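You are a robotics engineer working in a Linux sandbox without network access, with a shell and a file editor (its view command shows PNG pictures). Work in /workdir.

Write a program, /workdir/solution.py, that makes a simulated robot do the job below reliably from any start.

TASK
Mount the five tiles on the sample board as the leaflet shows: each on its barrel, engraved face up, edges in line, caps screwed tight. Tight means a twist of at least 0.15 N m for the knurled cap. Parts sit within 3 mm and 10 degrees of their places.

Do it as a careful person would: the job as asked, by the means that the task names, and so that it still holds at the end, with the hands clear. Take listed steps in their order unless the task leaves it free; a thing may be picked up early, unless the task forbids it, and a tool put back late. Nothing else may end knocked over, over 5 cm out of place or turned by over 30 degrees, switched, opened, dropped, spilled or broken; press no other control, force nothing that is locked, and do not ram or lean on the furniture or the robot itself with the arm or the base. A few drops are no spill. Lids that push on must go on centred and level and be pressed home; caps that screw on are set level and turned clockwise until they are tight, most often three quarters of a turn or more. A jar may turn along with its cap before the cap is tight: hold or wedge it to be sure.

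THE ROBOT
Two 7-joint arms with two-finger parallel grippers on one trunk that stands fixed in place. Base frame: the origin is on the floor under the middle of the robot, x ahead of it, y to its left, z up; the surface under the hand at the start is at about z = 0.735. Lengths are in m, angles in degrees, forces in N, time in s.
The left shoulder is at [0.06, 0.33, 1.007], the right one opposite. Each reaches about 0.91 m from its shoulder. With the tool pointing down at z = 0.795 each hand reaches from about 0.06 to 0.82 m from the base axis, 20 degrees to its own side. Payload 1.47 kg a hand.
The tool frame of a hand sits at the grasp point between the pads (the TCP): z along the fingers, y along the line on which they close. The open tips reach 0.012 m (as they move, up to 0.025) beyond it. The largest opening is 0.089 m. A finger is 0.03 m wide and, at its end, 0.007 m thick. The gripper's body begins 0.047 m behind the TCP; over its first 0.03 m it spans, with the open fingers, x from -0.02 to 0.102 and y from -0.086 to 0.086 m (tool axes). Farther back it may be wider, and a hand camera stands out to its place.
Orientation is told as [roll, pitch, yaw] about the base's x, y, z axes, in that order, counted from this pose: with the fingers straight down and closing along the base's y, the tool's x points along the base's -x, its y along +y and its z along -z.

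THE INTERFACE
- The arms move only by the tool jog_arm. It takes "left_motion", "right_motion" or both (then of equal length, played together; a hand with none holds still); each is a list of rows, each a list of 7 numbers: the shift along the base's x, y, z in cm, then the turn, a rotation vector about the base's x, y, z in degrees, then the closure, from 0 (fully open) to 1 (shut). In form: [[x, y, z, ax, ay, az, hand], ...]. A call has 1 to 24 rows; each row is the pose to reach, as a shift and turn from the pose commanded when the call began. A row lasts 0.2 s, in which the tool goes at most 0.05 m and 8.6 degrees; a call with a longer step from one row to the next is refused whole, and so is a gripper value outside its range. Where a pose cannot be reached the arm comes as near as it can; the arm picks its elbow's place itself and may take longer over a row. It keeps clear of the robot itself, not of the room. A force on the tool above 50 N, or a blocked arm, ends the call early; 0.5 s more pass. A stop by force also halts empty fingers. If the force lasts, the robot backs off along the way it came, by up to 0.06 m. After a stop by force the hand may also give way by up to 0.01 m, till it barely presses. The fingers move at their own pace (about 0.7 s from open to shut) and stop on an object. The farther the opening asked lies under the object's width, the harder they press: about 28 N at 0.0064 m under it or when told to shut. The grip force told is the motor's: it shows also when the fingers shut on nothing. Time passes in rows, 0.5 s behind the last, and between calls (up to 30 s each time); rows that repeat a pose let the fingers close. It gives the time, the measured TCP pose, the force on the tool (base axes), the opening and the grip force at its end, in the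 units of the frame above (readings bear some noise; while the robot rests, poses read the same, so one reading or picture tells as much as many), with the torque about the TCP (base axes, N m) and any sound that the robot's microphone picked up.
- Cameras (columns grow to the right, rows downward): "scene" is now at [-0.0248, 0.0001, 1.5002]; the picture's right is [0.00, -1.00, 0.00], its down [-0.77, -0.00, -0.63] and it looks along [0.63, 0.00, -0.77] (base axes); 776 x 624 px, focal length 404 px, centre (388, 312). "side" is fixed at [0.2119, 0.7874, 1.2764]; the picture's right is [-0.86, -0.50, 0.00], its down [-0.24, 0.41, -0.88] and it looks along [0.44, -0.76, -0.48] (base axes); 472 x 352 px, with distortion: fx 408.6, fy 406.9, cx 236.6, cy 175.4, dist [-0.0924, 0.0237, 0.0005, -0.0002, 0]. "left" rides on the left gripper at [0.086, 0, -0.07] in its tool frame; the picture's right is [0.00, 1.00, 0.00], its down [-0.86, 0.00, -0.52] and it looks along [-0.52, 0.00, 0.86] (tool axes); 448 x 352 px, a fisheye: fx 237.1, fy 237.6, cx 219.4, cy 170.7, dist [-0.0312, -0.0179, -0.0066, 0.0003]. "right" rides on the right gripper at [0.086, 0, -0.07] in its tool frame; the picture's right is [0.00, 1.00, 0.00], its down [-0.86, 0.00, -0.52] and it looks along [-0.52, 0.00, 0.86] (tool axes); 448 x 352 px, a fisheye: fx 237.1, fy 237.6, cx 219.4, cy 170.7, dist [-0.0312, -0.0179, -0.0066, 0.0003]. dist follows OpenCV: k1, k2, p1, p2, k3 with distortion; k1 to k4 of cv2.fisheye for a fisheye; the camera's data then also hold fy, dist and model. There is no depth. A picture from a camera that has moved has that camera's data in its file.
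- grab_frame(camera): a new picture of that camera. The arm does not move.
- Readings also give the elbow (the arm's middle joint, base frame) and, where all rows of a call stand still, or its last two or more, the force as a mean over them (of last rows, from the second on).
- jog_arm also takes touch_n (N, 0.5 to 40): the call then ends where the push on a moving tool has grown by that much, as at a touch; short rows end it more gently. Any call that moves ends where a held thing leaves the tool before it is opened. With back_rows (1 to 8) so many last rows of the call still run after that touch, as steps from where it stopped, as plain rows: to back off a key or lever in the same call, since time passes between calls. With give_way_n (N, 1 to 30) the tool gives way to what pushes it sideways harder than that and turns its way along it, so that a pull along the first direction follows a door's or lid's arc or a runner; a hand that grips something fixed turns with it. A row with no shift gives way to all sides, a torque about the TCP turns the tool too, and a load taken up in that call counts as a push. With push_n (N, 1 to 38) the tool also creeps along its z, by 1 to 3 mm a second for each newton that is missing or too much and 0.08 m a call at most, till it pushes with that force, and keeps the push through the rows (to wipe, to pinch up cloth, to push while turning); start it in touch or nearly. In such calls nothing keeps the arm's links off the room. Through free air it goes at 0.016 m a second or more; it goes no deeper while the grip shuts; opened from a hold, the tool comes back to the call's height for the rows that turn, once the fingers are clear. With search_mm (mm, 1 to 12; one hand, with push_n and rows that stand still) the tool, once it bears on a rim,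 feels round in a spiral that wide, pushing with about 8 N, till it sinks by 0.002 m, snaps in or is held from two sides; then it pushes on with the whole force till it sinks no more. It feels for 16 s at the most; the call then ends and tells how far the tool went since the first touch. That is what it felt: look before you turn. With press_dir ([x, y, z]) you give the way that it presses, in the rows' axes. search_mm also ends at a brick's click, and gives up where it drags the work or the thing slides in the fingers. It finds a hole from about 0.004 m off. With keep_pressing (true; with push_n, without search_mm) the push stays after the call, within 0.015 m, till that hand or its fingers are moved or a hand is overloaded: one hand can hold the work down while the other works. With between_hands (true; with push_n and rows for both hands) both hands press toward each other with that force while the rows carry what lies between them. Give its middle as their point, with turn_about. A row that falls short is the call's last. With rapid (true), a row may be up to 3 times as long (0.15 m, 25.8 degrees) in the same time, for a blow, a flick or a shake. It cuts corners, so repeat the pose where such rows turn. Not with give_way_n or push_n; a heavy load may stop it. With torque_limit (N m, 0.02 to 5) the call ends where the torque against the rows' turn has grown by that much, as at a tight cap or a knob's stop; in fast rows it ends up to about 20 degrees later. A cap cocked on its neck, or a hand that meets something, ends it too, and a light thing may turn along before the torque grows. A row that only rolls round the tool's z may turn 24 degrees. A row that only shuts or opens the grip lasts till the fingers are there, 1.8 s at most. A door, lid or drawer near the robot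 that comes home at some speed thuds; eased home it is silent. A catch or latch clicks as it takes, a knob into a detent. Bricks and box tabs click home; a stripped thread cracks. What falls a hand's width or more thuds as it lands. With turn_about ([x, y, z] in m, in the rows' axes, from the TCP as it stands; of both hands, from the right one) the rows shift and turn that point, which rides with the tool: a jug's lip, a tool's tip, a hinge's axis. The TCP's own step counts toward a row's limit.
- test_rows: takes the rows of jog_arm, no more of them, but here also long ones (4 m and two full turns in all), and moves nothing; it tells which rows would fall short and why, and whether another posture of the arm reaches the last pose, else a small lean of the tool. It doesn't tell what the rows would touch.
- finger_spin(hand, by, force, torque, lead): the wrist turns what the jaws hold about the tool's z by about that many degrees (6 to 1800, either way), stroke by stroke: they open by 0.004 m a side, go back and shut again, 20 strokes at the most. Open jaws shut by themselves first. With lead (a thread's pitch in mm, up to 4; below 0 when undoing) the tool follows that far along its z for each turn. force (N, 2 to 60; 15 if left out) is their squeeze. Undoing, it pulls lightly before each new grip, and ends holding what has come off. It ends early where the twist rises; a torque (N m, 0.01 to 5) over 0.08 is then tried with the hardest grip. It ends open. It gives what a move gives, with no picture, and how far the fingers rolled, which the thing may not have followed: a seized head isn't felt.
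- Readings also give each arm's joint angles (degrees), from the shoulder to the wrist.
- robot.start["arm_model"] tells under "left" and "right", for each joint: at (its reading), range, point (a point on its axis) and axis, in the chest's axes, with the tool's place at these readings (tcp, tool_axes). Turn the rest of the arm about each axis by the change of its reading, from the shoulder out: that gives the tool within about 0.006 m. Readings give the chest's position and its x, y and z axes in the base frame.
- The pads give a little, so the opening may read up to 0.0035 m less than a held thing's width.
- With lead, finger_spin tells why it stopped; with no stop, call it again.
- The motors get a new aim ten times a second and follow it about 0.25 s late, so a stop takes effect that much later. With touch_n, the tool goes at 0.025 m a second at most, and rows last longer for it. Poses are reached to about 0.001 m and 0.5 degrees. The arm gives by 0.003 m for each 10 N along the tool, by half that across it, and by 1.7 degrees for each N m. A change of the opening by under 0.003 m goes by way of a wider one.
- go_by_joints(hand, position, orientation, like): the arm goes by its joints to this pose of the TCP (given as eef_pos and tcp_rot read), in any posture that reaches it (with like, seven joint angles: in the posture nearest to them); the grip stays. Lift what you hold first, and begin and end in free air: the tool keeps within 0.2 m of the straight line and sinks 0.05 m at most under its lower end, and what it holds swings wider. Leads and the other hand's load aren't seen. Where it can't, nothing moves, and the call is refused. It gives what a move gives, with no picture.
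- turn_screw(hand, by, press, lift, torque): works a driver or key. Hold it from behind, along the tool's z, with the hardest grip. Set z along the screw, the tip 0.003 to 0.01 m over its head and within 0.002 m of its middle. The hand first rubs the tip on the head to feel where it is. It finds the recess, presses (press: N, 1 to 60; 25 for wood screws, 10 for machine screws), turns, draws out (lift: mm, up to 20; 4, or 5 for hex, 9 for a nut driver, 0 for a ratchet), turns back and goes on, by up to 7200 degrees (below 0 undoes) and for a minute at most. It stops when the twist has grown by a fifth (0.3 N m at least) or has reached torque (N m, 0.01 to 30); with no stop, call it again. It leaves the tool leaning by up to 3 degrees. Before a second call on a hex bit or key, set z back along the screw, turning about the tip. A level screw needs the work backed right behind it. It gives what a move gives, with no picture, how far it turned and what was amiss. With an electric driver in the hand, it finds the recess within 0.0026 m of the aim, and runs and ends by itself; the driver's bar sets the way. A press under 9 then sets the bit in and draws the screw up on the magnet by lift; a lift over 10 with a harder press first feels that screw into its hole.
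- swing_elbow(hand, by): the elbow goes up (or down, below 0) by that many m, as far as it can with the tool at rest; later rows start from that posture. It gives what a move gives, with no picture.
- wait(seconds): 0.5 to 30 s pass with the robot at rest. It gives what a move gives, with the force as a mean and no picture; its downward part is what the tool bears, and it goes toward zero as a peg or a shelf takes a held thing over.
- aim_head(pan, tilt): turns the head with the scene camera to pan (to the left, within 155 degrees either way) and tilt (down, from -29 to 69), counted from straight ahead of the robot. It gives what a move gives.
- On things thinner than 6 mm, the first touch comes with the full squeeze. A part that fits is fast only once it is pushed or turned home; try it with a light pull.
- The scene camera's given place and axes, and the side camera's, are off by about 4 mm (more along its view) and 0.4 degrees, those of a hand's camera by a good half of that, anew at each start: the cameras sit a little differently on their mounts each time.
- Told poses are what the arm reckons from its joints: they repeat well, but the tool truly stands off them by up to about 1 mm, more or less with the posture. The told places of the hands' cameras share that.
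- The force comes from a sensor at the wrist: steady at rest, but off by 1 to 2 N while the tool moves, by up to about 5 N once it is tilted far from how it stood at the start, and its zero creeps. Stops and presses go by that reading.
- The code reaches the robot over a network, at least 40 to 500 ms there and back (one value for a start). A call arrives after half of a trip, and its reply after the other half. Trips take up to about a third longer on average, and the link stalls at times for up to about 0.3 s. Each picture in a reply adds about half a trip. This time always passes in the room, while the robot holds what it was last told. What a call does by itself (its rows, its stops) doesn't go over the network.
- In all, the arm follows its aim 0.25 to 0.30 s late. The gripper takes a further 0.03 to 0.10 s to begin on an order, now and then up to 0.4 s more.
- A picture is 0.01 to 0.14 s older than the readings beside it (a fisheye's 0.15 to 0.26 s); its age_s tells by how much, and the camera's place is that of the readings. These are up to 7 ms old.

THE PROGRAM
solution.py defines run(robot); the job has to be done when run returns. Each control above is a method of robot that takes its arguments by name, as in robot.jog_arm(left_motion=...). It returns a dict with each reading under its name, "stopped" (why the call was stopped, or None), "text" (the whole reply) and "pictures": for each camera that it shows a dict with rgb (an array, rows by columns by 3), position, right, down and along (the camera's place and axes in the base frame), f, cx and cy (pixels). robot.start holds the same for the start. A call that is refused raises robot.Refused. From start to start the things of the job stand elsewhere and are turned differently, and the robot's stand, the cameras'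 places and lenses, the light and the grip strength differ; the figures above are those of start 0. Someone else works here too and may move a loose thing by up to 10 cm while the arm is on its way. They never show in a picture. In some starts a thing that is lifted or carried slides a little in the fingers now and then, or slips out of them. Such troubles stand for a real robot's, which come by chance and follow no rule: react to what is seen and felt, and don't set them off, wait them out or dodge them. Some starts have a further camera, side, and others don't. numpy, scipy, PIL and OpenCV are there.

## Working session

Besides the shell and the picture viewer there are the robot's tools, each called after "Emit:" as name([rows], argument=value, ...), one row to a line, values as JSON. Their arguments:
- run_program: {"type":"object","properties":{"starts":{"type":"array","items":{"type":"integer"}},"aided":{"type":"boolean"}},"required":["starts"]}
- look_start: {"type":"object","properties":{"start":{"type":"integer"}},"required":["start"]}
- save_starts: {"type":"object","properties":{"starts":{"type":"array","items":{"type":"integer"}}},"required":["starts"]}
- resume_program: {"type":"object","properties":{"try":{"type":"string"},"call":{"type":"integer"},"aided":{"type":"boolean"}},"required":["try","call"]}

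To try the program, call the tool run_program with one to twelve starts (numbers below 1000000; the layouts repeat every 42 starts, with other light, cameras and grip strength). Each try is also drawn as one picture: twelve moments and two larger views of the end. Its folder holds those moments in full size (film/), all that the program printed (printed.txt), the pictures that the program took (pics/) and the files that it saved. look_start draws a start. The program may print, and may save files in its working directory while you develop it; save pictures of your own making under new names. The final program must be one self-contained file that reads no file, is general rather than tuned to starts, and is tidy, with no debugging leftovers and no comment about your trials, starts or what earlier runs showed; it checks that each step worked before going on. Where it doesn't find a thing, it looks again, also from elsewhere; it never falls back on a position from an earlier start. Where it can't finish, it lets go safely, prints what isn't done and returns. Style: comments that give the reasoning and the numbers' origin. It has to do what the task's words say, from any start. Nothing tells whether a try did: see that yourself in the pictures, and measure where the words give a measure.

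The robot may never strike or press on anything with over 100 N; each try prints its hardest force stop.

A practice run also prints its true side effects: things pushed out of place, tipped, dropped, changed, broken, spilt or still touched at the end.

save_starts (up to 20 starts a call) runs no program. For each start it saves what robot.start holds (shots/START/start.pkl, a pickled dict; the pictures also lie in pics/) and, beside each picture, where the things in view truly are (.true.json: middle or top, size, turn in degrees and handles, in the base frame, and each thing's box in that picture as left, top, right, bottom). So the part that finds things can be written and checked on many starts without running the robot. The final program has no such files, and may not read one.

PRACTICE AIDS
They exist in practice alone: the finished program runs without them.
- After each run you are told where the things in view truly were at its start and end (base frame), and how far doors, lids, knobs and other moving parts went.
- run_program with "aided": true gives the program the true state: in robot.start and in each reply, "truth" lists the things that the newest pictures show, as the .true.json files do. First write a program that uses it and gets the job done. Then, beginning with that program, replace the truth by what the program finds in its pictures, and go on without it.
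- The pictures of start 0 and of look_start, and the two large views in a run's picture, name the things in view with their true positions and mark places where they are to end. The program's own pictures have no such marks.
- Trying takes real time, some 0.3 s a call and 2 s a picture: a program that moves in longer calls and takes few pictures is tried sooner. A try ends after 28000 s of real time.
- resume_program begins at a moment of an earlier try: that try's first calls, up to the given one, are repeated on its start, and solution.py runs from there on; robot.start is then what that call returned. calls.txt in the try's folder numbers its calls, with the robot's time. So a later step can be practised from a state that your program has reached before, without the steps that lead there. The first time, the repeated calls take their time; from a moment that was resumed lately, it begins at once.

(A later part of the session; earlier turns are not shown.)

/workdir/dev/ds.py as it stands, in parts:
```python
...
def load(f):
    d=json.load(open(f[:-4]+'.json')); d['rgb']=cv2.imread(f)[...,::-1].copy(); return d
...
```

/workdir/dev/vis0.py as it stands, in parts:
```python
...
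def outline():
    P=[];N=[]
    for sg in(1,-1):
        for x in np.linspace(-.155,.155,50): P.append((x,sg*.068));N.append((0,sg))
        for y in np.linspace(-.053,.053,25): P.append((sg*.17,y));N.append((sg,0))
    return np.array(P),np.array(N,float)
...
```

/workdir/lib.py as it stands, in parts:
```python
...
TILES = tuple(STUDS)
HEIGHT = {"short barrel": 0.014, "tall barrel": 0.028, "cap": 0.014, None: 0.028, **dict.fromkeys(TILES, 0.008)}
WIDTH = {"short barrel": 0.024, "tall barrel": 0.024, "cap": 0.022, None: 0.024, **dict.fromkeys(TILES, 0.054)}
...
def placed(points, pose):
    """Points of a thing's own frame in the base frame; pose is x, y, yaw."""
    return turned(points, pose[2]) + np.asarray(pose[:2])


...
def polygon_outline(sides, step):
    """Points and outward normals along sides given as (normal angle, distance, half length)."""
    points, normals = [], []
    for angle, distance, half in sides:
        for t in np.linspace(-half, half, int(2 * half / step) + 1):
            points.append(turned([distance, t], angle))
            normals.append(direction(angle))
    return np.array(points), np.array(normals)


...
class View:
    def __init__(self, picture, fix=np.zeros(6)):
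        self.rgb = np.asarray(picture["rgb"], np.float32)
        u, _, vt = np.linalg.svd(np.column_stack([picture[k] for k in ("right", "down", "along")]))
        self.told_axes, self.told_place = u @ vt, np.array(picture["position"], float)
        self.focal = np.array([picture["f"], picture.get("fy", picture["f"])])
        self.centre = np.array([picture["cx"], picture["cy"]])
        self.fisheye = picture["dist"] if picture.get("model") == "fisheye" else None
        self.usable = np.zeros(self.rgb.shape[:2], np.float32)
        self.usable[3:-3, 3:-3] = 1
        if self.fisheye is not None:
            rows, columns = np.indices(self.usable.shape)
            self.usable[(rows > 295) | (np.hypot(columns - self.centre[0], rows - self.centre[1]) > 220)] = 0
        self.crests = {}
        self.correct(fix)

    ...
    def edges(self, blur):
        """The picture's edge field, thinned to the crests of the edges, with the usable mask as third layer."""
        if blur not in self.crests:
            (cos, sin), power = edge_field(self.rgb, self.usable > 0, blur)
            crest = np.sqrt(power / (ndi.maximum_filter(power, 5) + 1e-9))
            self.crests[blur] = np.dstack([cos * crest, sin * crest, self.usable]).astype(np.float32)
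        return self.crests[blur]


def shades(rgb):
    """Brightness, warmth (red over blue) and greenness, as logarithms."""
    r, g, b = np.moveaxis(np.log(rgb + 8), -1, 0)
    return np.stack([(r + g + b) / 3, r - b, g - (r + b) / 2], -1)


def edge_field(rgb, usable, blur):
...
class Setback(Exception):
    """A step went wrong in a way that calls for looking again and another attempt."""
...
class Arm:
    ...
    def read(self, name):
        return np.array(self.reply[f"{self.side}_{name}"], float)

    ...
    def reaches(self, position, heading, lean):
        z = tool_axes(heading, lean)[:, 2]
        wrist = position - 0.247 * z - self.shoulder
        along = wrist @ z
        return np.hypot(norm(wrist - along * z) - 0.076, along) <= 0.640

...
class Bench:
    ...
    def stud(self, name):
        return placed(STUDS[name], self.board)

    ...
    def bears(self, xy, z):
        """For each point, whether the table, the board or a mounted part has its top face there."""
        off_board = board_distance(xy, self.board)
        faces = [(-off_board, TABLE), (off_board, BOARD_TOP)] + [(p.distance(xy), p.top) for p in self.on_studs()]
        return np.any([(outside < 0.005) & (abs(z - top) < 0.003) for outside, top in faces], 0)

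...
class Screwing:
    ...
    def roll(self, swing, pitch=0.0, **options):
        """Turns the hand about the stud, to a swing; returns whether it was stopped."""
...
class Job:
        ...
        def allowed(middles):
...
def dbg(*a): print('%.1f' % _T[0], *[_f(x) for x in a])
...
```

View /workdir/v/m.png

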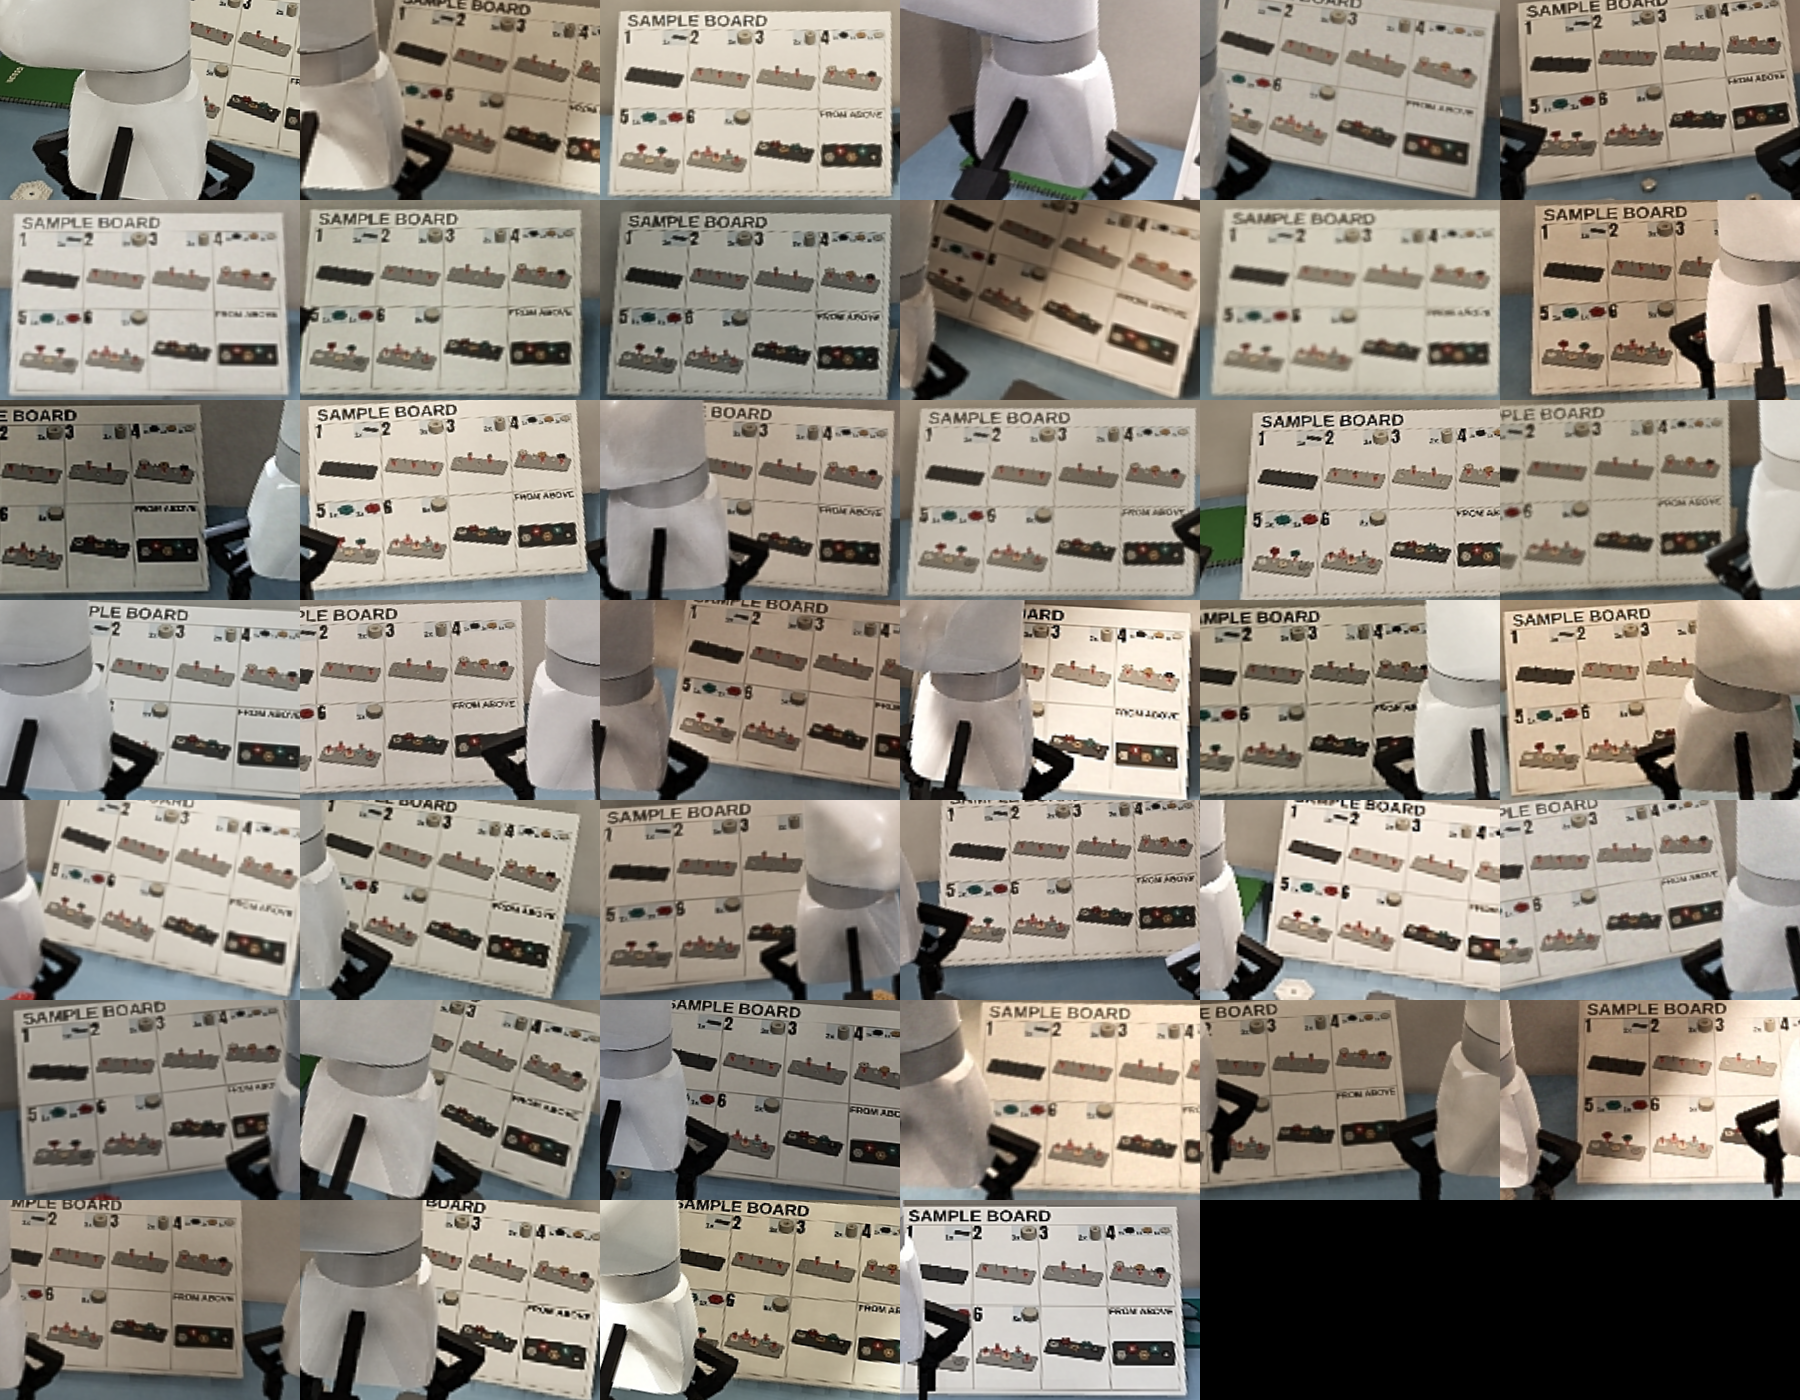

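```bash
cd /workdir && rm -rf src_v5 && cp -r src src_v5 && cat > dev/same.py <<'E'
"""compare two source dirs, docstrings and comments aside"""
import ast,glob,sys,difflib
def code(d):
    t=ast.parse(''.join(open(f).read() for f in sorted(glob.glob(f'/workdir/{d}/[a-g]_*.py'))))
    for n in ast.walk(t):
        if isinstance(n,(ast.Module,ast.ClassDef,ast.FunctionDef)) and ast.get_docstring(n) is not None: n.body=n.body[1:] or [ast.Pass()]
    return ast.unparse(t).splitlines()
d=list(difflib.unified_diff(code(sys.argv[1]),code('src'),lineterm='',n=0))
print('\n'.join(d) if d else 'SAME')
E
cat > src/a_base.py <<'E'
"""Mounts the five tiles on the sample board, as the leaflet shows.

The leaflet's order: short barrels on the three front studs, tall barrels on the two back ones, the front tiles
(white, beige, black), the back tiles (red, teal), then a cap on every stud. Each tile has its engraved face up and
two of its corners on a line along the board.

The head camera tells roughly where things are. It is off by several millimetres, too much for a bore that has to
go over a stud, so each part and each stud is measured again with the camera of the hand that deals with it, just
before it does. That also shows what somebody has moved meanwhile. Every step is checked: a grip by the opening of
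the fingers, a seat by its depth and in a picture, a cap by the twist that it bears. A part that slips away is
sought, stood up again and mounted anew.

Lengths are in m, angles in degrees, forces in N and twists in N m; places are in the base frame. The sections:
the kit, pictures, finding things, the arm, the bench, screwing, the job.
"""
import copy

import cv2
import numpy as np
from scipy import ndimage as ndi
from scipy.optimize import least_squares
from scipy.spatial.transform import Rotation

# ======== The kit ========
# Sizes are measured on the parts. Only the table's height is a place, and it comes from the robot's description.

TABLE = 0.735
BOARD_TOP = TABLE + 0.014
BOARD_HALF = np.array([0.170, 0.068])

# The studs from the board's middle, each named after the tile that the leaflet puts on it. Seen from the lettered
# front margin, x runs to the right and y away. The zigzag is that of hexagons with parallel edges: 72 mm from each
# stud to the next, at 30 degrees to the board's length.
STUDS = {"white": (-0.1247, -0.009), "beige": (0.0, -0.009), "black": (0.1247, -0.009),
         "red": (-0.06235, 0.027), "teal": (0.06235, 0.027)}
TILES = tuple(STUDS)

# A tile's kind is its colour, and its width is that across the flats. The kind None is a small round part that has
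# not been seen from near yet; it counts as large as the largest.
HEIGHT = {"short barrel": 0.014, "tall barrel": 0.028, "cap": 0.014, None: 0.028, **dict.fromkeys(TILES, 0.008)}
WIDTH = {"short barrel": 0.024, "tall barrel": 0.024, "cap": 0.022, None: 0.024, **dict.fromkeys(TILES, 0.054)}
UP = np.array([0.0, 0.0, 1.0])


def wrap(angle, period=360.0):
    """The angle of least size that is the same up to whole periods."""
    return (angle + period / 2) % period - period / 2


def direction(angle):
    a = np.radians(angle)
    return np.stack([np.cos(a), np.sin(a)], -1)


def azimuth(vector):
    return np.degrees(np.arctan2(vector[1], vector[0]))


def turned(points, angle):
    c, s = direction(angle)
    return np.asarray(points, float) @ np.array([[c, s], [-s, c]])


def placed(points, pose):
    """Points of a thing's own frame in the base frame; pose is x, y, yaw."""
    return turned(points, pose[2]) + np.asarray(pose[:2])


def at_height(xy, z):
    xy = np.asarray(xy, float)
    return np.concatenate([xy, np.broadcast_to(z, xy.shape[:-1])[..., None]], -1)


def norm(v):
    return np.linalg.norm(v, axis=-1)


def polygon_outline(sides, step):
    """Points and outward normals along sides given as (normal angle, distance, half length)."""
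    points, normals = [], []
    for angle, distance, half in sides:
        for t in np.linspace(-half, half, int(2 * half / step) + 1):
            points.append(turned([distance, t], angle))
            normals.append(direction(angle))
    return np.array(points), np.array(normals)


def circle_outline(radius):
    normals = direction(np.arange(0, 360, 7.5))
    return radius * normals, normals


# The sides stop short of the corners, where an edge has no clear direction.
BOARD_OUTLINE = polygon_outline([(0, 0.170, 0.054), (180, 0.170, 0.054),
                                 (90, 0.068, 0.156), (270, 0.068, 0.156)], 0.004)
TILE_OUTLINE = polygon_outline([(a, 0.027, 0.013) for a in range(30, 360, 60)], 0.002)


# ======== Pictures ========
# There is no depth, but every thing rests on a known surface and has a known height. So things are found by laying
# their outlines onto the edges in a picture, which also holds up better than colour does under changing light.

class View:
    """A picture with its camera, and a mask of the pixels that show the bench."""

    def __init__(self, picture, fix=np.zeros(6)):
        self.rgb = np.asarray(picture["rgb"], np.float32)
        # The told axes are rounded; the nearest rotation makes them square again.
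        u, _, vt = np.linalg.svd(np.column_stack([picture[k] for k in ("right", "down", "along")]))
        self.told_axes, self.told_place = u @ vt, np.array(picture["position"], float)
        self.focal = np.array([picture["f"], picture.get("fy", picture["f"])])
        self.centre = np.array([picture["cx"], picture["cy"]])
        self.fisheye = picture["dist"] if picture.get("model") == "fisheye" else None
        self.usable = np.zeros(self.rgb.shape[:2], np.float32)
        self.usable[3:-3, 3:-3] = 1
        if self.fisheye is not None:
            # A hand camera has its own gripper in the lowest rows, and its image circle ends about 220 px out.
            rows, columns = np.indices(self.usable.shape)
            self.usable[(rows > 295) | (np.hypot(columns - self.centre[0], rows - self.centre[1]) > 220)] = 0
        self.crests = {}
        self.correct(fix)

    def correct(self, fix):
        """Allows for how the camera sits on its mount: a shift and a rotation vector (rad) in its own axes."""
        self.place = self.told_place + self.told_axes @ fix[:3]
        self.axes = self.told_axes @ Rotation.from_rotvec(fix[3:]).as_matrix()

    def project(self, points):
        """The column and row of points, by the pinhole model or OpenCV's fisheye model."""
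        q = (np.asarray(points) - self.place) @ self.axes
        if self.fisheye is None:
            return q[..., :2] / np.maximum(q[..., 2:], 1e-3) * self.focal + self.centre
        r = norm(q[..., :2]) + 1e-12
        t = np.minimum(np.arctan2(r, q[..., 2]), 1.4)   # farther off the axis the polynomial folds back
        bent = t * np.polyval([*self.fisheye[::-1], 1], t * t)
        return q[..., :2] * (bent / r)[..., None] * self.focal + self.centre

    def sample(self, points):
        """The colours at points of the room, and whether they are usable."""
        return self.pixels(self.project(points))

    def pixels(self, uv):
        flat = uv.astype(np.float32).reshape(-1, uv.shape[-2], 2)
        rgb, usable = (cv2.remap(image, flat[..., 0], flat[..., 1], cv2.INTER_LINEAR)
                       for image in (self.rgb, self.usable))
        return rgb.reshape(*uv.shape[:-1], 3), usable.reshape(uv.shape[:-1]) > 0.99

    def hide(self, points):
        """Masks a solid that is given by its corners."""
        hull = cv2.convexHull(np.round(self.project(points)).astype(np.int32))
        cv2.fillConvexPoly(self.usable, hull, 0)
        self.crests.clear()

    def edges(self, blur):
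        """The picture's edge field, thinned to the crests of the edges, with the usable mask as third layer."""
        if blur not in self.crests:
            (cos, sin), power = edge_field(self.rgb, self.usable > 0, blur)
            crest = np.sqrt(power / (ndi.maximum_filter(power, 5) + 1e-9))
            self.crests[blur] = np.dstack([cos * crest, sin * crest, self.usable]).astype(np.float32)
        return self.crests[blur]


def shades(rgb):
    """Brightness, warmth (red over blue) and greenness, as logarithms.

    A difference of these between two spots does not depend on the light's strength or colour cast. The 8 counts
    keep the grain of dark pixels from being blown up.
    """
    r, g, b = np.moveaxis(np.log(rgb + 8), -1, 0)
    return np.stack([(r + g + b) / 3, r - b, g - (r + b) / 2], -1)


def edge_field(rgb, usable, blur):
    """Edge strength from 0 to 1, split by the cosine and sine of twice the edge normal's angle; and the raw power.

    With the doubled angle an edge counts alike whichever side is the brighter. Brightness weighs less than colour,
    as shadows change it too. The strength levels off above the grain, for which the median power stands, so that
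    a faint edge counts nearly as much as a stark one.
    """
    smooth = cv2.GaussianBlur(shades(rgb) * np.float32([0.7, 1, 1]), (0, 0), blur)
    gy, gx = np.gradient(smooth, axis=(0, 1))
    power = (gx * gx + gy * gy).sum(-1)
    inner = ndi.binary_erosion(usable, iterations=3)
    floor = 8 * np.median(power[inner]) + 1e-4 if inner.any() else 1
    return [(e.sum(-1) * inner / (power + floor)).astype(np.float32) for e in (gx * gx - gy * gy, 2 * gx * gy)], power


class Plan:
    """A view redrawn as from straight above, true to scale for what lies at the height z."""

    def __init__(self, view, centre, half, step, z, blur=1.0):
        self.step = step
        n = np.round(np.broadcast_to(half, 2) / step).astype(int)
        self.xy = np.stack(np.meshgrid(*[centre[i] + step * np.arange(-n[i], n[i] + 1) for i in (0, 1)]), -1)
        self.rgb, self.usable = view.sample(at_height(self.xy, z))
        self.edges, _ = edge_field(self.rgb, self.usable, blur)

    def match(self, outline, yaws=(0,)):
        """For each spot, the best score of an outline set there and its yaw.

        The score is the mean edge strength along the outline: 1 with an edge all round, about 0 on mere texture.
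        """
        best = np.full(self.usable.shape, -1, np.float32)
        best_yaw = np.zeros(self.usable.shape)
        n = int(norm(outline[0]).max() / self.step) + 2
        for yaw in yaws:
            points, normals = turned(outline[0], yaw), turned(outline[1], yaw)
            column, row = (np.round(points / self.step).astype(int) + n).T
            score = 0
            for edges, weight in zip(self.edges, (normals[:, 0] ** 2 - normals[:, 1] ** 2, 2 * normals.prod(1))):
                kernel = np.zeros((2 * n + 1, 2 * n + 1), np.float32)
                np.add.at(kernel, (row, column), weight / len(points))
                score = score + cv2.filter2D(edges, -1, kernel, borderType=cv2.BORDER_CONSTANT)
            best_yaw[score > best] = yaw
            best = np.maximum(best, score)
        return best, best_yaw

    def peaks(self, score, least, apart):
        """The indices of the local maxima, the highest first."""
        top = (score >= least) & (score == ndi.maximum_filter(score, 2 * int(apart / self.step) + 1))
        return sorted(zip(*np.nonzero(top)), key=lambda i: -score[i])
E
cat > src/b_fit.py <<'E'


def find_edges(view, points, normals, reach, to_table):
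    """The strongest colour step within `reach` of each outline point, across the outline.

    Returns its pixel, the direction across, whether the point is in sight, and whether it has such a step.
    """
    pixels = view.project(points)
    along = view.project(points + at_height(turned(normals, 90) * 1e-3, 0)) - pixels
    along /= norm(along)[:, None] + 1e-9
    across = turned(along, 90)
    per_mm = np.sum((view.project(points + at_height(normals * 1e-3, 0)) - pixels) * across, 1)
    across *= np.sign(per_mm)[:, None]
    # Profiles in quarter pixels, each the mean of three lines to quieten the grain.
    width = np.clip(abs(per_mm) * reach * 1e3, 1.5, 14)
    s = np.arange(-width.max() - 3, width.max() + 3, 0.25)
    lines = pixels[:, None] + s[:, None] * across[:, None]
    samples = [view.pixels(lines + k * along[:, None]) for k in (-1, 0, 1)]
    profile, usable = sum(rgb for rgb, _ in samples) / 3, samples[1][1]
    slope = ndi.gaussian_filter1d(profile, 2.5, axis=1, order=1)
    if to_table and usable[:, 0].any():
        # From the grey board to the blue table: the gain of blue beyond what a brighter grey would bring. That is
        # blind to the board's lettering and to shadows on it.
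        inside = profile[usable[:, 0], 0] + 1
        slope = 3 * (slope[..., 2] - np.median(inside[:, 2] / inside[:, 0]) * slope[..., 0])
    else:
        slope = norm(slope)
    # A step at the end of the reach counts half; a parabola through the peak places it between the samples.
    top = (slope == ndi.maximum_filter1d(slope, 3, axis=1)) & (abs(s) <= width[:, None])
    best = np.argmax(slope * top * (1 - 0.5 * (s / width[:, None]) ** 2), 1).clip(8, len(s) - 9)
    each = np.arange(len(points))
    before, peak, after = (slope[each, best + k] for k in (-1, 0, 1))
    offset = s[best] + 0.125 * (before - after) / np.minimum(before - 2 * peak + after, -1e-6)
    seen = usable[each, np.argmin(abs(s))] & usable[each, best - 8] & usable[each, best + 8]
    return pixels + offset[:, None] * across, across, seen, seen & top[each, best] & (peak > 0.5)


class Fit:
    """An outline laid onto the edges in one or more views, in rounds with ever shorter reaches.

    The unknowns are x, y, yaw, how much the outline is grown, how much it is raised above z, and the six numbers
    of the camera's fix. `spread` tells how far each is expected to be off; with none it is held. `seen` counts
    the outline's points in sight, and `agree` is the share of these that end within 0.8 px of an edge.
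    """

    def __init__(self, views, outline, pose, z, reaches, spread, board=False):
        self.outline, self.z = outline, z
        spread = np.r_[spread, np.zeros(11 - len(spread))]
        free = spread > 0
        first = np.r_[pose, np.zeros(8)]
        state = first.copy()
        step = np.zeros(free.sum())

        def misfits(step):
            state[free] = first[free] + step * spread[free]
            found = []
            for view, (pixels, across, _, good) in zip(views, edges):
                if free[5]:
                    view.correct(state[5:])
                found.append(np.sum((view.project(self.points(state)[good]) - pixels[good]) * across[good], 1))
            return np.concatenate(found)

        for reach in reaches:
            points, normals = self.points(state), turned(outline[1], state[2])
            edges = [find_edges(view, points, normals, reach, board) for view in views]
            if board:
                # On a side that faces the camera, the top edge borders on the board's flank and not on the table.
                for view, (_, _, seen, good) in zip(views, edges):
                    away = np.sum((points - view.place)[:, :2] * normals, 1) > 0
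                    seen &= away
                    good &= away
            # Misfits level off at 0.4 px for each mm of reach, so that wrong edges do not pull.
            soft = 400 * reach
            step = least_squares(lambda step: np.r_[soft * np.arctan(misfits(step) / soft), step], step).x
            off = misfits(step)
        self.pose, self.grown, self.raised, self.fix = state[:3], state[3], state[4], state[5:]
        self.seen = sum(e[2].sum() for e in edges)
        self.agree = np.sum(abs(off) < 0.8) / max(self.seen, 1)

    def points(self, state):
        return at_height(placed(self.outline[0] + state[3] * self.outline[1], state), self.z + state[4])
E
cat > src/b_prism.py <<'E'


class Prism:
    """A part as a wire frame with 24 corners round it, that can be laid into views in any attitude.

    A pose is a row of six: the part's middle, the azimuth and tilt of its axis, and its turn about that axis.
    """

    def __init__(self, kind):
        # Of a cap it is the knurled body, 11.6 mm high, that shows edges.
        self.half = 0.0058 if kind == "cap" else HEIGHT[kind] / 2
        angles = np.arange(0, 360, 15.0)
        rim = direction(angles) * WIDTH[kind] / 2
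        if kind in TILES:
            rim /= np.cos(np.radians(angles % 60 - 30))[:, None]
        self.corners = np.array([at_height(rim, z) for z in (self.half, 0, -self.half)])
        side = turned(np.roll(rim, -1, 0) - rim, -90)
        self.normals = at_height(side / norm(side)[:, None], 0)

    @staticmethod
    def axes(poses):
        return Rotation.from_euler("ZYZ", poses[..., 3:], degrees=True).as_matrix()

    def depth(self, poses):
        """How far the part reaches below its middle."""
        return -np.min(self.axes(poses)[..., 2, :] @ self.corners.reshape(-1, 3).T, -1)

    def score(self, views, poses, blur=1.0):
        """For each pose, the mean edge strength along the lines that the views would show of it.

        A line between a face that is seen and one that is not belongs to the silhouette and counts in full; one
        between two seen faces of the same colour is fainter and counts 0.4. A masked line earns 0.25, about what
        the best chance match does, so that it speaks neither for a pose nor against it.
        """
        if len(poses) > 10000:      # OpenCV's remap takes fewer than 32767 rows
            return np.concatenate([self.score(views, half, blur) for half in np.array_split(poses, 2)])
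        axes, scores = self.axes(poses), []
        points = poses[:, None, :3] + self.corners.reshape(-1, 3) @ axes.transpose(0, 2, 1)
        for view in views:
            eye = np.einsum("ni,nij->nj", view.place - poses[:, :3], axes)
            side = eye @ self.normals.T > np.sum(self.normals * self.corners[1], 1)
            rims = [(side ^ face) + 0.4 * (side & face) for face in (eye[:, 2:] > self.half, eye[:, 2:] < -self.half)]
            flanks = side ^ np.roll(side, 1, 1)
            top, waist, bottom = view.project(points).astype(np.float32).reshape(-1, 3, 24, 2).swapaxes(0, 1)
            start = np.hstack([top, bottom, top, bottom])
            end = np.hstack([np.roll(top, -1, 1), np.roll(bottom, -1, 1), waist, waist])
            (du, dv), (u, v) = np.moveaxis(end - start, -1, 0), np.moveaxis(end + start, -1, 0) / 2
            length = np.hypot(du, dv) + 1e-6
            weight = np.hstack([*rims, flanks, flanks]) * length
            cos, sin, usable = np.moveaxis(cv2.remap(view.edges(blur), u, v, cv2.INTER_LINEAR), -1, 0)
            along = (cos * (dv * dv - du * du) - 2 * sin * du * dv) / length ** 2
            scores.append(np.sum(weight * (along + 0.25 * (1 - usable)), 1) / weight.sum(1))
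        return np.mean(scores, 0)
E
cat > src/c_see.py <<'E'


# ======== Finding things ========

# The shades of each tile's face less those of the table round it, as measured; None is the bare table.
TILE_SHADES = {"white": (0.35, 0.38, -0.01), "beige": (0.10, 0.85, 0.07), "black": (-0.92, 0.38, -0.03),
               "red": (-0.63, 1.30, -0.52), "teal": (-0.50, -0.42, 0.33), None: (0, 0, 0)}
# The radius at which a round part's top face shows its edge.
RIM = {"short barrel": 0.0119, "tall barrel": 0.0119, "cap": 0.0105}


class Part:
    """A tile, barrel or cap at a place.

    `foot` is the height of the underside, `axis` the way that the face which belongs on top looks, and `yaw` the
    way to a corner of a tile. A part is `sure` once a hand camera has had a close look at it.
    """

    def __init__(self, kind, xy, yaw=0.0, foot=TABLE, axis=UP):
        self.kind, self.xy, self.yaw, self.foot, self.axis = kind, np.array(xy, float), yaw, foot, axis
        self.top = foot + HEIGHT[kind]
        self.radius = 0.031 if kind in TILES else 0.012
        self.sure = False

    def distance(self, xy):
        """How far points lie outside the part, seen from above."""
        if self.kind in TILES:
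            return np.max(abs((xy - self.xy) @ direction(self.yaw + np.array([30, 90, 150])).T), -1) - 0.027
        return norm(xy - self.xy) - self.radius

    def hull(self):
        """Corners round the part, with 2 mm to spare for the blur of its edges."""
        angles = self.yaw + np.arange(0, 360, 60 if self.kind in TILES else 20)
        return np.vstack([at_height(self.xy + (self.radius + 0.002) * direction(angles), z)
                          for z in (self.foot, self.top)])


def ring(view, xy, radii, z):
    """Shades in 36 directions round a point, each the median over the radii."""
    rgb, usable = view.sample(at_height(xy + np.array(radii)[:, None, None] * direction(np.arange(0, 360, 10)), z))
    return shades(np.median(rgb, 0)), usable.all(0)


def contrast(view, xy, inner, outer, z, quantile=0.5):
    """The shades of an inner ring less those of an outer one; none unless a third of both is in sight.

    Comparing direction by direction keeps a shadow that falls across both from counting.
    """
    (inside, a), (outside, b) = ring(view, xy, inner, z), ring(view, xy, outer, z)
    return np.quantile((inside - outside)[a & b], quantile, 0) if np.sum(a & b) >= 12 else np.zeros(3)


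def tile_shades(view, xy):
    """The face between a tile's bore and its flats, against the table 1 cm beyond its corners."""
    return contrast(view, xy, np.arange(0.008, 0.025, 0.002), (0.039, 0.041, 0.043), TABLE + 0.008)


def tile_colour(seen):
    """The nearest of the tiles' colours. Glare upsets brightness most and greenness least, hence the weights."""
    return min(TILE_SHADES, key=lambda name: norm((seen - TILE_SHADES[name]) * (0.5, 1, 2)))


def board_distance(xy, board):
    return np.max(abs(turned(xy - board[:2], -board[2])) - BOARD_HALF, -1)


def lettering_in_front(view, board):
    """How much more the front margin varies in brightness than the back one; the lettering is on the front one."""
    x, y = np.meshgrid(np.linspace(-0.08, 0.08, 80), np.linspace(0.048, 0.060, 7))
    bright = []
    for side in (-1, 1):
        rgb, usable = view.sample(at_height(placed(np.stack([x, side * y], -1), board), BOARD_TOP))
        strip = np.where(usable, shades(rgb)[..., 0], np.nan)[:, usable.all(0)]
        bright.append(np.median(np.ptp(strip, axis=0)) if strip.size else 0)
    return bright[0] - bright[1]


class Survey:
    """The table as the head camera shows it, on a 2 mm grid that spans more than the arms reach."""

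    def __init__(self, view):
        self.view = view
        self.plan = plan = Plan(view, (0.70, 0.1), (0.46, 0.85), 0.002, TABLE + 0.006)
        # Most of what lies in front of the robot is bare table, so the median tint there is the table's. The bare
        # table is the largest patch of that tint; a second round follows the tint's drift across it. White and
        # black tiles, nearest to the table in tint, are 0.38 off, and 0.13 is a third of that. A pixel that is
        # bright in all channels has lost its tint.
        tint = cv2.GaussianBlur(shades(plan.rgb)[..., 1:], (0, 0), 1.5)
        middle = plan.usable & (abs(plan.xy - (0.6, 0.1)) < (0.2, 0.45)).all(-1)
        usual = np.median(tint[middle], 0)
        for _ in range(2):
            alike = plan.usable & (norm(tint - usual) < 0.13) & (plan.rgb.min(-1) < 235)
            self.bare = self.largest(ndi.binary_opening(alike, iterations=2))
            weight = self.bare.astype(np.float32)[..., None]
            usual = cv2.blur(tint * weight, (61, 61)) / (cv2.blur(weight, (61, 61))[..., None] + 1e-6)
        self.warmer, self.greener = np.moveaxis(tint - np.where(usual == 0, np.median(tint[middle], 0), usual), -1, 0)
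        table = np.zeros(self.bare.shape, np.uint8)
        cv2.fillConvexPoly(table, cv2.convexHull(cv2.findNonZero(self.bare.astype(np.uint8))), 1)
        self.table = table > 0

    @staticmethod
    def largest(mask):
        labels, count = ndi.label(mask)
        return labels == 1 + np.argmax(np.bincount(labels.ravel(), minlength=2)[1:])

    def at(self, image, xy):
        """The values of one of the survey's maps at points."""
        column, row = np.moveaxis((np.asarray(xy) - self.plan.xy[0, 0]) / self.plan.step, -1, 0)
        return ndi.map_coordinates(image, [np.atleast_1d(row), np.atleast_1d(column)], order=0,
                                   mode="nearest").reshape(np.shape(row))

    def find_board(self):
        """The pose of the best match of the board's outline that has bare table round it and none within."""
        plan = Plan(self.view, (0.62, 0.1), (0.42, 0.6), 0.003, BOARD_TOP, blur=1.3)
        score, yaw = plan.match(BOARD_OUTLINE, range(0, 180, 3))
        points, normals = BOARD_OUTLINE
        for i in plan.peaks(score, 0.45, 0.03):
            pose = np.r_[plan.xy[i], yaw[i]]
            inside, outside = (self.at(self.bare, placed(points + d * normals, pose)).mean() for d in (-0.02, 0.025))
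            if inside < 0.1 and outside > 0.6:
                pose = Fit([self.view], BOARD_OUTLINE, pose, BOARD_TOP, (0.008, 0.004), (0.01, 0.01, 3), True).pose
                return pose + (0, 0, 180 * (lettering_in_front(self.view, pose) < 0))
        return None

    def map_room(self, board):
        """Finds the leaflet's foot and the distance of every spot to the big things and the table's edge."""
        # A big thing covers a disc of 9 cm, which no part does: a tile is 6.2 cm over its corners.
        off_board = board_distance(self.plan.xy, board) > 0.03
        covered = ndi.binary_fill_holes(self.table & ~self.bare & off_board).astype(np.uint8)
        big = cv2.morphologyEx(covered, cv2.MORPH_OPEN, cv2.getStructuringElement(cv2.MORPH_ELLIPSE, (45, 45)))
        big = cv2.dilate(big, np.ones((15, 15), np.uint8)) & covered
        self.to_clutter = cv2.distanceTransform(1 - big, cv2.DIST_L2, 5) * self.plan.step
        inward, outward = ndi.distance_transform_edt(self.table), ndi.distance_transform_edt(~self.table)
        self.to_edge = (inward - outward) * self.plan.step
        # The leaflet stands upright and hides more table than anything else; a green thing beside it is not part of
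        # it. Of its outline, only the foot is at the table's height: the widest side toward the robot.
        paper = ndi.binary_opening((big > 0) & (self.greener < 0.08), iterations=5)
        if not paper.any():
            raise Setback("the leaflet is not to be seen")
        hull = cv2.convexHull(cv2.findNonZero(self.largest(paper).astype(np.uint8)))
        corners = cv2.approxPolyDP(hull, 6, True)[:, 0] * self.plan.step + self.plan.xy[0, 0]
        sides = zip(corners, np.roll(corners, 1, 0))
        a, b = max(sides, key=lambda s: abs(s[1][1] - s[0][1]) * ((s[0][0] + s[1][0]) / 2 < corners[:, 0].mean()))
        self.leaflet = np.r_[(a + b) / 2, wrap(np.degrees(np.arctan2(*(b - a)[::-1])) - 90, 180)]
        self.leaflet_half = max(norm(b - a) / 2, 0.21)      # it is 0.42 m wide

    def open_table(self, xy, board, margin):
        """Whether a spot is on the table and off the big things. A part at the edge makes that seem nearer."""
        return ((self.at(self.to_clutter, xy) > margin) & (self.at(self.to_edge, xy) > -0.025)
                & (board_distance(xy, board) > margin))

    def find_parts(self, board):
        """The tiles, by outline and colour, and the round parts, which are too small here to be told apart."""
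        plan, parts = self.plan, []
        score, yaw = plan.match(TILE_OUTLINE, range(0, 60, 10))
        for i in plan.peaks(score, 0.5, 0.02):
            colour = self.open_table(plan.xy[i], board, 0.015) and tile_colour(tile_shades(self.view, plan.xy[i]))
            if colour and all(p.kind != colour and norm(p.xy - plan.xy[i]) > 0.045 for p in parts):
                parts.append(Part(colour, plan.xy[i], yaw[i]))
        # Metal shows as a spot under 4 cm across that is warmer than the blue table. The spot's middle is some
        # 12 mm above the table, so the part stands that much of the line of sight nearer to the camera.
        spots = self.warmer - ndi.grey_opening(self.warmer, size=21)
        for i in plan.peaks(cv2.GaussianBlur(spots, (0, 0), 2), 0.08, 0.012):
            xy = plan.xy[i] + (self.view.place[:2] - plan.xy[i]) * 0.012 / (self.view.place[2] - TABLE)
            alone = max(self.at(self.bare, plan.xy[i] + circle_outline(r)[0]).mean() for r in (0.02, 0.026)) > 0.5
            if alone and self.to_edge[i] > 0.015 and self.open_table(plan.xy[i], board, 0.006) and all(
                    norm(p.xy - plan.xy[i]) > p.radius + 0.004 and norm(p.xy - xy) > 0.02 for p in parts):
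                parts.append(Part(None, xy))
        return parts


def engraving(view, pose, z):
    """How strongly a tile's face varies across the hexagons round its middle (lines), and along them (marks)."""
    rings = np.arange(0.35, 0.9, 0.02)[:, None, None] * TILE_OUTLINE[0]
    bright = shades(view.sample(at_height(placed(rings, pose), z))[0])[..., 0]
    fine = bright - cv2.GaussianBlur(bright, (0, 0), 1.5, sigmaY=4)
    lines = np.median(fine, 1, keepdims=True)
    return lines.std(), np.median([sector.std() for sector in np.array_split(fine - lines, 6, 1)])


def identify_tile(views, xy, yaw):
    """The tile that lies flat at about this pose, with the side that it has up; None if there is no such tile."""
    z, seen = TABLE + 0.008, tile_shades(views[-1], xy)
    # Glare on the table can make it nearly as pale as the white tile, which then is still the warmer.
    colour = tile_colour(seen) or (seen[1] > 0.1 and "white")
    if not colour:
        return None
    fit = Fit(views, TILE_OUTLINE, [*xy, yaw], z, (0.003, 0.002, 0.0012), (0.005, 0.005, 5, 0.0003, 0.001))
    # The limits lie midway between the faces: marks are up to 0.05 on a plain dark one and from 0.10 on an engraved
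    # one; the faint lines of the white tile are up to 0.003 on its plain face and from 0.011 on the other.
    lines, marks = engraving(views[-1], fit.pose, z + fit.raised)
    pale = colour in ("white", "beige")
    engraved = marks > 0.075 or (pale and lines > 0.007)
    dbg('  tile', colour, fit.pose, 'agree', fit.agree, fit.seen, 'raised', fit.raised * 1e3, 'lines', lines, 'marks', marks)  #DBG
    if fit.agree < (0.6 if engraved else 0.8):
        return None
    if engraved and pale:
        # Bright light bleaches the beige tile, so its bolder pattern has a vote beside warmth and greenness.
        colour = "beige" if np.sum([marks > 0.06, seen[1] > 0.55, seen[2] > 0.03]) >= 2 else "white"
    return Part(colour, fit.pose[:2], fit.pose[2], axis=UP if engraved else -UP)


def identify_round(views, xy):
    """The barrel or cap that stands near a spot; None if none does.

    `xy` is where the last view puts the part's top if that is 14 mm high; the other views tell the true height.
    """
    eye, standing, lying = views[-1].place, {}, 0
    shifts = np.mgrid[-3:3.1:0.75, -3:3.1:0.75, -1.5:1.6:1.5, :1, :1, :1].reshape(6, -1).T * 0.001
    attitudes = np.mgrid[-6:6.1:1.5, -6:6.1:1.5, :1, :180:15, 90:91, :1].reshape(6, -1).T * (0.001, 0.001, 0, 1, 1, 0)
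    for kind in RIM:
        prism, z = Prism(kind), TABLE + HEIGHT[kind]
        top = eye[:2] + (xy - eye[:2]) * (eye[2] - z) / (eye[2] - TABLE - 0.014)
        poses = np.r_[top, z - prism.half, 0, 0, 0] + shifts
        scores = prism.score(views, poses)
        standing[kind] = scores.max(), poses[scores.argmax(), :2]
        lying = max(lying, prism.score(views, np.r_[xy, TABLE + WIDTH[kind] / 2, 0, 0, 0] + attitudes).max())
    kind = max(standing, key=lambda k: standing[k][0])
    score, xy = standing[kind]
    fit = Fit(views, circle_outline(RIM[kind]), [*xy, 0], TABLE + HEIGHT[kind], (0.0015, 0.001),
              (0.005, 0.005, 0, 0.001, 0.001))
    xy, z = fit.pose[:2], fit.z + fit.raised
    # A cap and a short barrel are much of a size. But a cap's top is even, while a bore is dark: its brightness
    # differs from the rim's by a factor of two or more, which is 0.7 as a logarithm.
    spokes = np.arange(0.0005, 0.0056, 0.0005)[:, None, None] * direction(np.arange(0, 360, 15))
    rough = max((np.ptp(shades(rgb)[..., 0].mean(1)) for rgb, usable in
                 (view.sample(at_height(xy + spokes, z)) for view in views) if usable.all()), default=None)
    dbg('  round', xy, kind, np.array([s[0] for s in standing.values()]), 'lying', lying, 'r', (RIM[kind] + fit.grown) * 1e3, 'raised', fit.raised * 1e3, 'rough', rough)  #DBG
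    # Standing has to explain the edges better than lying does. A narrow lead is enough only with a very even top.
    if score < max(lying + 0.04, 0.35) or rough is None:
        return None
    plain = score > max(lying + 0.1, 0.5)
    if kind != "tall barrel" and rough < (0.6 if plain else 0.15):
        return Part("cap", xy)
    if not plain:
        return None
    if kind == "tall barrel":
        return Part(kind, xy)
    # With a bore in sight, a rim nearer to a cap's than to a barrel's belongs to a cap that stands on its head.
    return Part("short barrel", xy) if RIM[kind] + fit.grown > 0.0113 else Part("cap", xy, axis=-UP)


def parts_in_views(views, centre, half):
    """The parts that stand on the table round a point; they are sought in the last view and tested in all."""
    view, parts = views[-1], []

    def candidates(plan, score, apart):
        """Spots with an edge along more than half of the outline, outside the parts found so far."""
        for i in plan.peaks(score, 0.55, apart):
            if abs(plan.xy[i] - centre).max() <= half and all(p.distance(plan.xy[i]) > 0.006 for p in parts if p):
                yield i

    plan = Plan(view, centre, half + 0.035, 0.001, TABLE + 0.008)
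    score, yaw = plan.match(TILE_OUTLINE, range(0, 60, 5))
    for i in candidates(plan, score, 0.03):
        parts.append(identify_tile(views, plan.xy[i], yaw[i]))
    # In a plan at the height of caps and short barrels, the nearer top of a tall barrel shows with a radius of 13 mm.
    z = TABLE + 0.014
    plan = Plan(view, centre, half + 0.035, 0.001, z)
    score = np.max([plan.match(circle_outline(r))[0] for r in (0.0105, 0.0119, 0.013)], 0)
    for i in candidates(plan, score, 0.006):
        # Metal is warmer than the table round it; a round shadow or spot of glare is not.
        if contrast(view, plan.xy[i], (0.006, 0.007, 0.008, 0.009), (0.016, 0.018, 0.020), z, 0.75)[1] > 0.1:
            parts.append(identify_round(views, plan.xy[i]))
    return [p for p in parts if p]
E
cat > src/c_stray.py <<'E'


RANDOM = np.random.default_rng(0)


def first_guesses(kind, centre, studs, count=30000):
    """Random poses of a dropped part round a spot, with the height of what it rests on in place of its middle's.

    It may rest on the table, the board or a front or back tile, and be flat, on its side or propped on something.
    A tile that leans steeply is hard to hit by chance, so it gets guesses of its own, facing away from given studs.
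    """
    floors = (TABLE, TABLE, BOARD_TOP, BOARD_TOP, BOARD_TOP + 0.022, BOARD_TOP + 0.036)
    tilts = (0, 0, 12, 22, 40, 65, 90) if kind in TILES else (0, 40, 90, 90)
    poses = np.c_[centre + RANDOM.uniform(-0.09, 0.09, (count, 2)), RANDOM.choice(floors, count),
                  RANDOM.uniform(0, 360, count), RANDOM.choice(tilts, count), RANDOM.uniform(0, 60, count)]
    studs = [stud for stud in studs if norm(stud - centre) < 0.11]
    if kind not in TILES or not studs:
        return poses
    leaning = poses.copy()
    away = direction(poses[:, 3] + RANDOM.normal(0, 25, count)) * RANDOM.uniform(0.006, 0.03, (count, 1))
    leaning[:, :3] = at_height(RANDOM.choice(studs, count) + away, RANDOM.choice(floors[1:4], count))
    leaning[:, 4] = RANDOM.uniform(30, 85, count)
    return np.r_[poses, leaning]


def find_stray(views, kind, poses, allowed, bears, lenient):
    """A dropped part in whatever attitude it came to rest, or None.

    The best of the guessed poses breed new ones, with a scatter that shrinks from 4 mm to 0.4 mm. `allowed` tells
    at which places a part counts, and `bears` where there is a surface to lie on.
    """
    prism = Prism(kind)
    poses[:, 2] += prism.depth(poses)
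    for spread in (4, 3, 3, 2, 2, 1.5, 1.5, 1, 1, 0.7, 0.5, 0.4):
        underside = poses[:, 2] - prism.depth(poses)
        borne = np.where(poses[:, 4] % 90 == 0, bears(poses[:, :2], underside), underside > TABLE - 0.003)
        poses = poses[borne & allowed(poses[:, :3])]
        if not len(poses):
            return None
        # Chance matches come more easily to a pose that is free to tilt, and most easily to a tile on its edge, whose
        # thin outline fits any straight line. The handicaps make up for that.
        propped = poses[:, 4] % 90 != 0
        on_edge = (poses[:, 4] > 45) & (kind in TILES)
        scores = prism.score(views, poses, 2.0 if spread >= 2 else 1.0) - 0.06 * propped - 0.12 * on_edge
        order = np.argsort(-scores)
        # The best pose of each cell breeds, so that one lucky guess does not crowd out the others.
        cells = np.round(poses[order][:, [0, 1, 2, 4]] / (0.004, 0.004, 0.004, 30))
        best = order[np.sort(np.unique(cells, axis=0, return_index=True)[1])]
        score, pose = scores[best[0]], poses[best[0]]
        parents = best[(RANDOM.random(2000) ** 2 * min(len(best), 50 * spread)).astype(int)]
        noise = RANDOM.normal(size=(2000, 6)) * spread * RANDOM.random((2000, 1)) * (0.001, 0.001, 0.001, 8, 3, 2)
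        noise[:, 4] *= propped[parents]
        noise[:, 5] -= noise[:, 3]      # a new azimuth of the axis is not to spin a nearly flat part
        poses = np.r_[poses[best[:100]], poses[parents] + noise]
    dbg('  stray', kind, 'score', score, pose[:3], pose[3:])  #DBG
    # A part in the open scores from 0.5, a cap with its dull edges a little less, and chance mostly under 0.35. One
    # that lies against something scores in between; it is taken only when all else has failed.
    if score < (0.38 if lenient else 0.42 if kind == "cap" else 0.46):
        return None
    # The foot tells how deep the fingertips go: 1 cm under the middle is enough, and keeps them off what lies below.
    axes = prism.axes(pose)
    foot = pose[2] - min(prism.depth(pose), 0.009) - 0.001
    return Part(kind, pose[:2], azimuth(axes[:, 0 if kind in TILES else 2]), max(foot, TABLE), axes[:, 2])
E
python3 dev/same.py src_v5
```

```text
--- 
+++ 
@@ -337 +337,2 @@
-        self.to_edge = (ndi.distance_transform_edt(self.table) - ndi.distance_transform_edt(~self.table)) * self.plan.step
+        inward, outward = (ndi.distance_transform_edt(self.table), ndi.distance_transform_edt(~self.table))
+        self.to_edge = (inward - outward) * self.plan.step
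```

```bash
cd /workdir && cat runs/026_start23*/printed.txt | grep "  round" | awk '{print $5, $6, $NF}' | sed 's/\[.* / /' | awk '{k=$1; v=$NF; if (v!="None") print k, v}' | sort -k1,1 -k2,2n | awk '{a[$1]=a[$1]" "$2; n[$1]++} END {for (k in a) {split(a[k],x," "); print k, n[k], x[1], x[int(n[k]*0.05)+1], x[int(n[k]/2)], x[int(n[k]*0.95)], x[n[k]]}}'; python3 - <<'E'
import pickle,numpy as np
s=pickle.load(open('/workdir/shots/0/start.pkl','rb'))
m=s['arm_model']['right']
print(m if not isinstance(m,dict) else {k:v for k,v in m.items()})
E
```

```text
cap 237 0.001 0.004 0.048 0.594 1.944
tall 132 0.026 0.170 0.471 3.284 3.448
short 74 0.009 0.182 1.823 3.155 3.338
{'at': [80.66, -30.04, -49.26, 125.58, -23.05, 76.29, -138.75], 'range': [[-175.0, 175.0], [-116.0, 118.0], [-175.0, 175.0], [-3.0, 181.0], [-175.0, 175.0], [-95.0, 178.0], [-175.0, 175.0]], 'point': [[0.06, -0.33, 0.0], [0.06, -0.33, 0.0], [0.0362, -0.4747, 0.2537], [0.0803, -0.4519, 0.2708], [0.363, -0.2439, 0.2586], [0.363, -0.2439, 0.2586], [0.4201, -0.1939, 0.1615]], 'axis': [[0.0, 0.0, 1.0], [-0.9868, 0.1622, 0.0], [-0.0812, -0.4939, 0.8657], [-0.5376, 0.7531, 0.3792], [0.7298, 0.6408, -0.238], [-0.66, 0.7513, -0.0012], [-0.0001, -0.0016, -1.0]], 'slides': [False, False, False, False, False, False, False], 'tcp': [0.4201, -0.1942, 0.0117], 'tool_axes': [[-1.0, -0.0009, 0.0001], [-0.0009, 1.0, -0.0016], [-0.0001, -0.0016, -1.0]]}
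```

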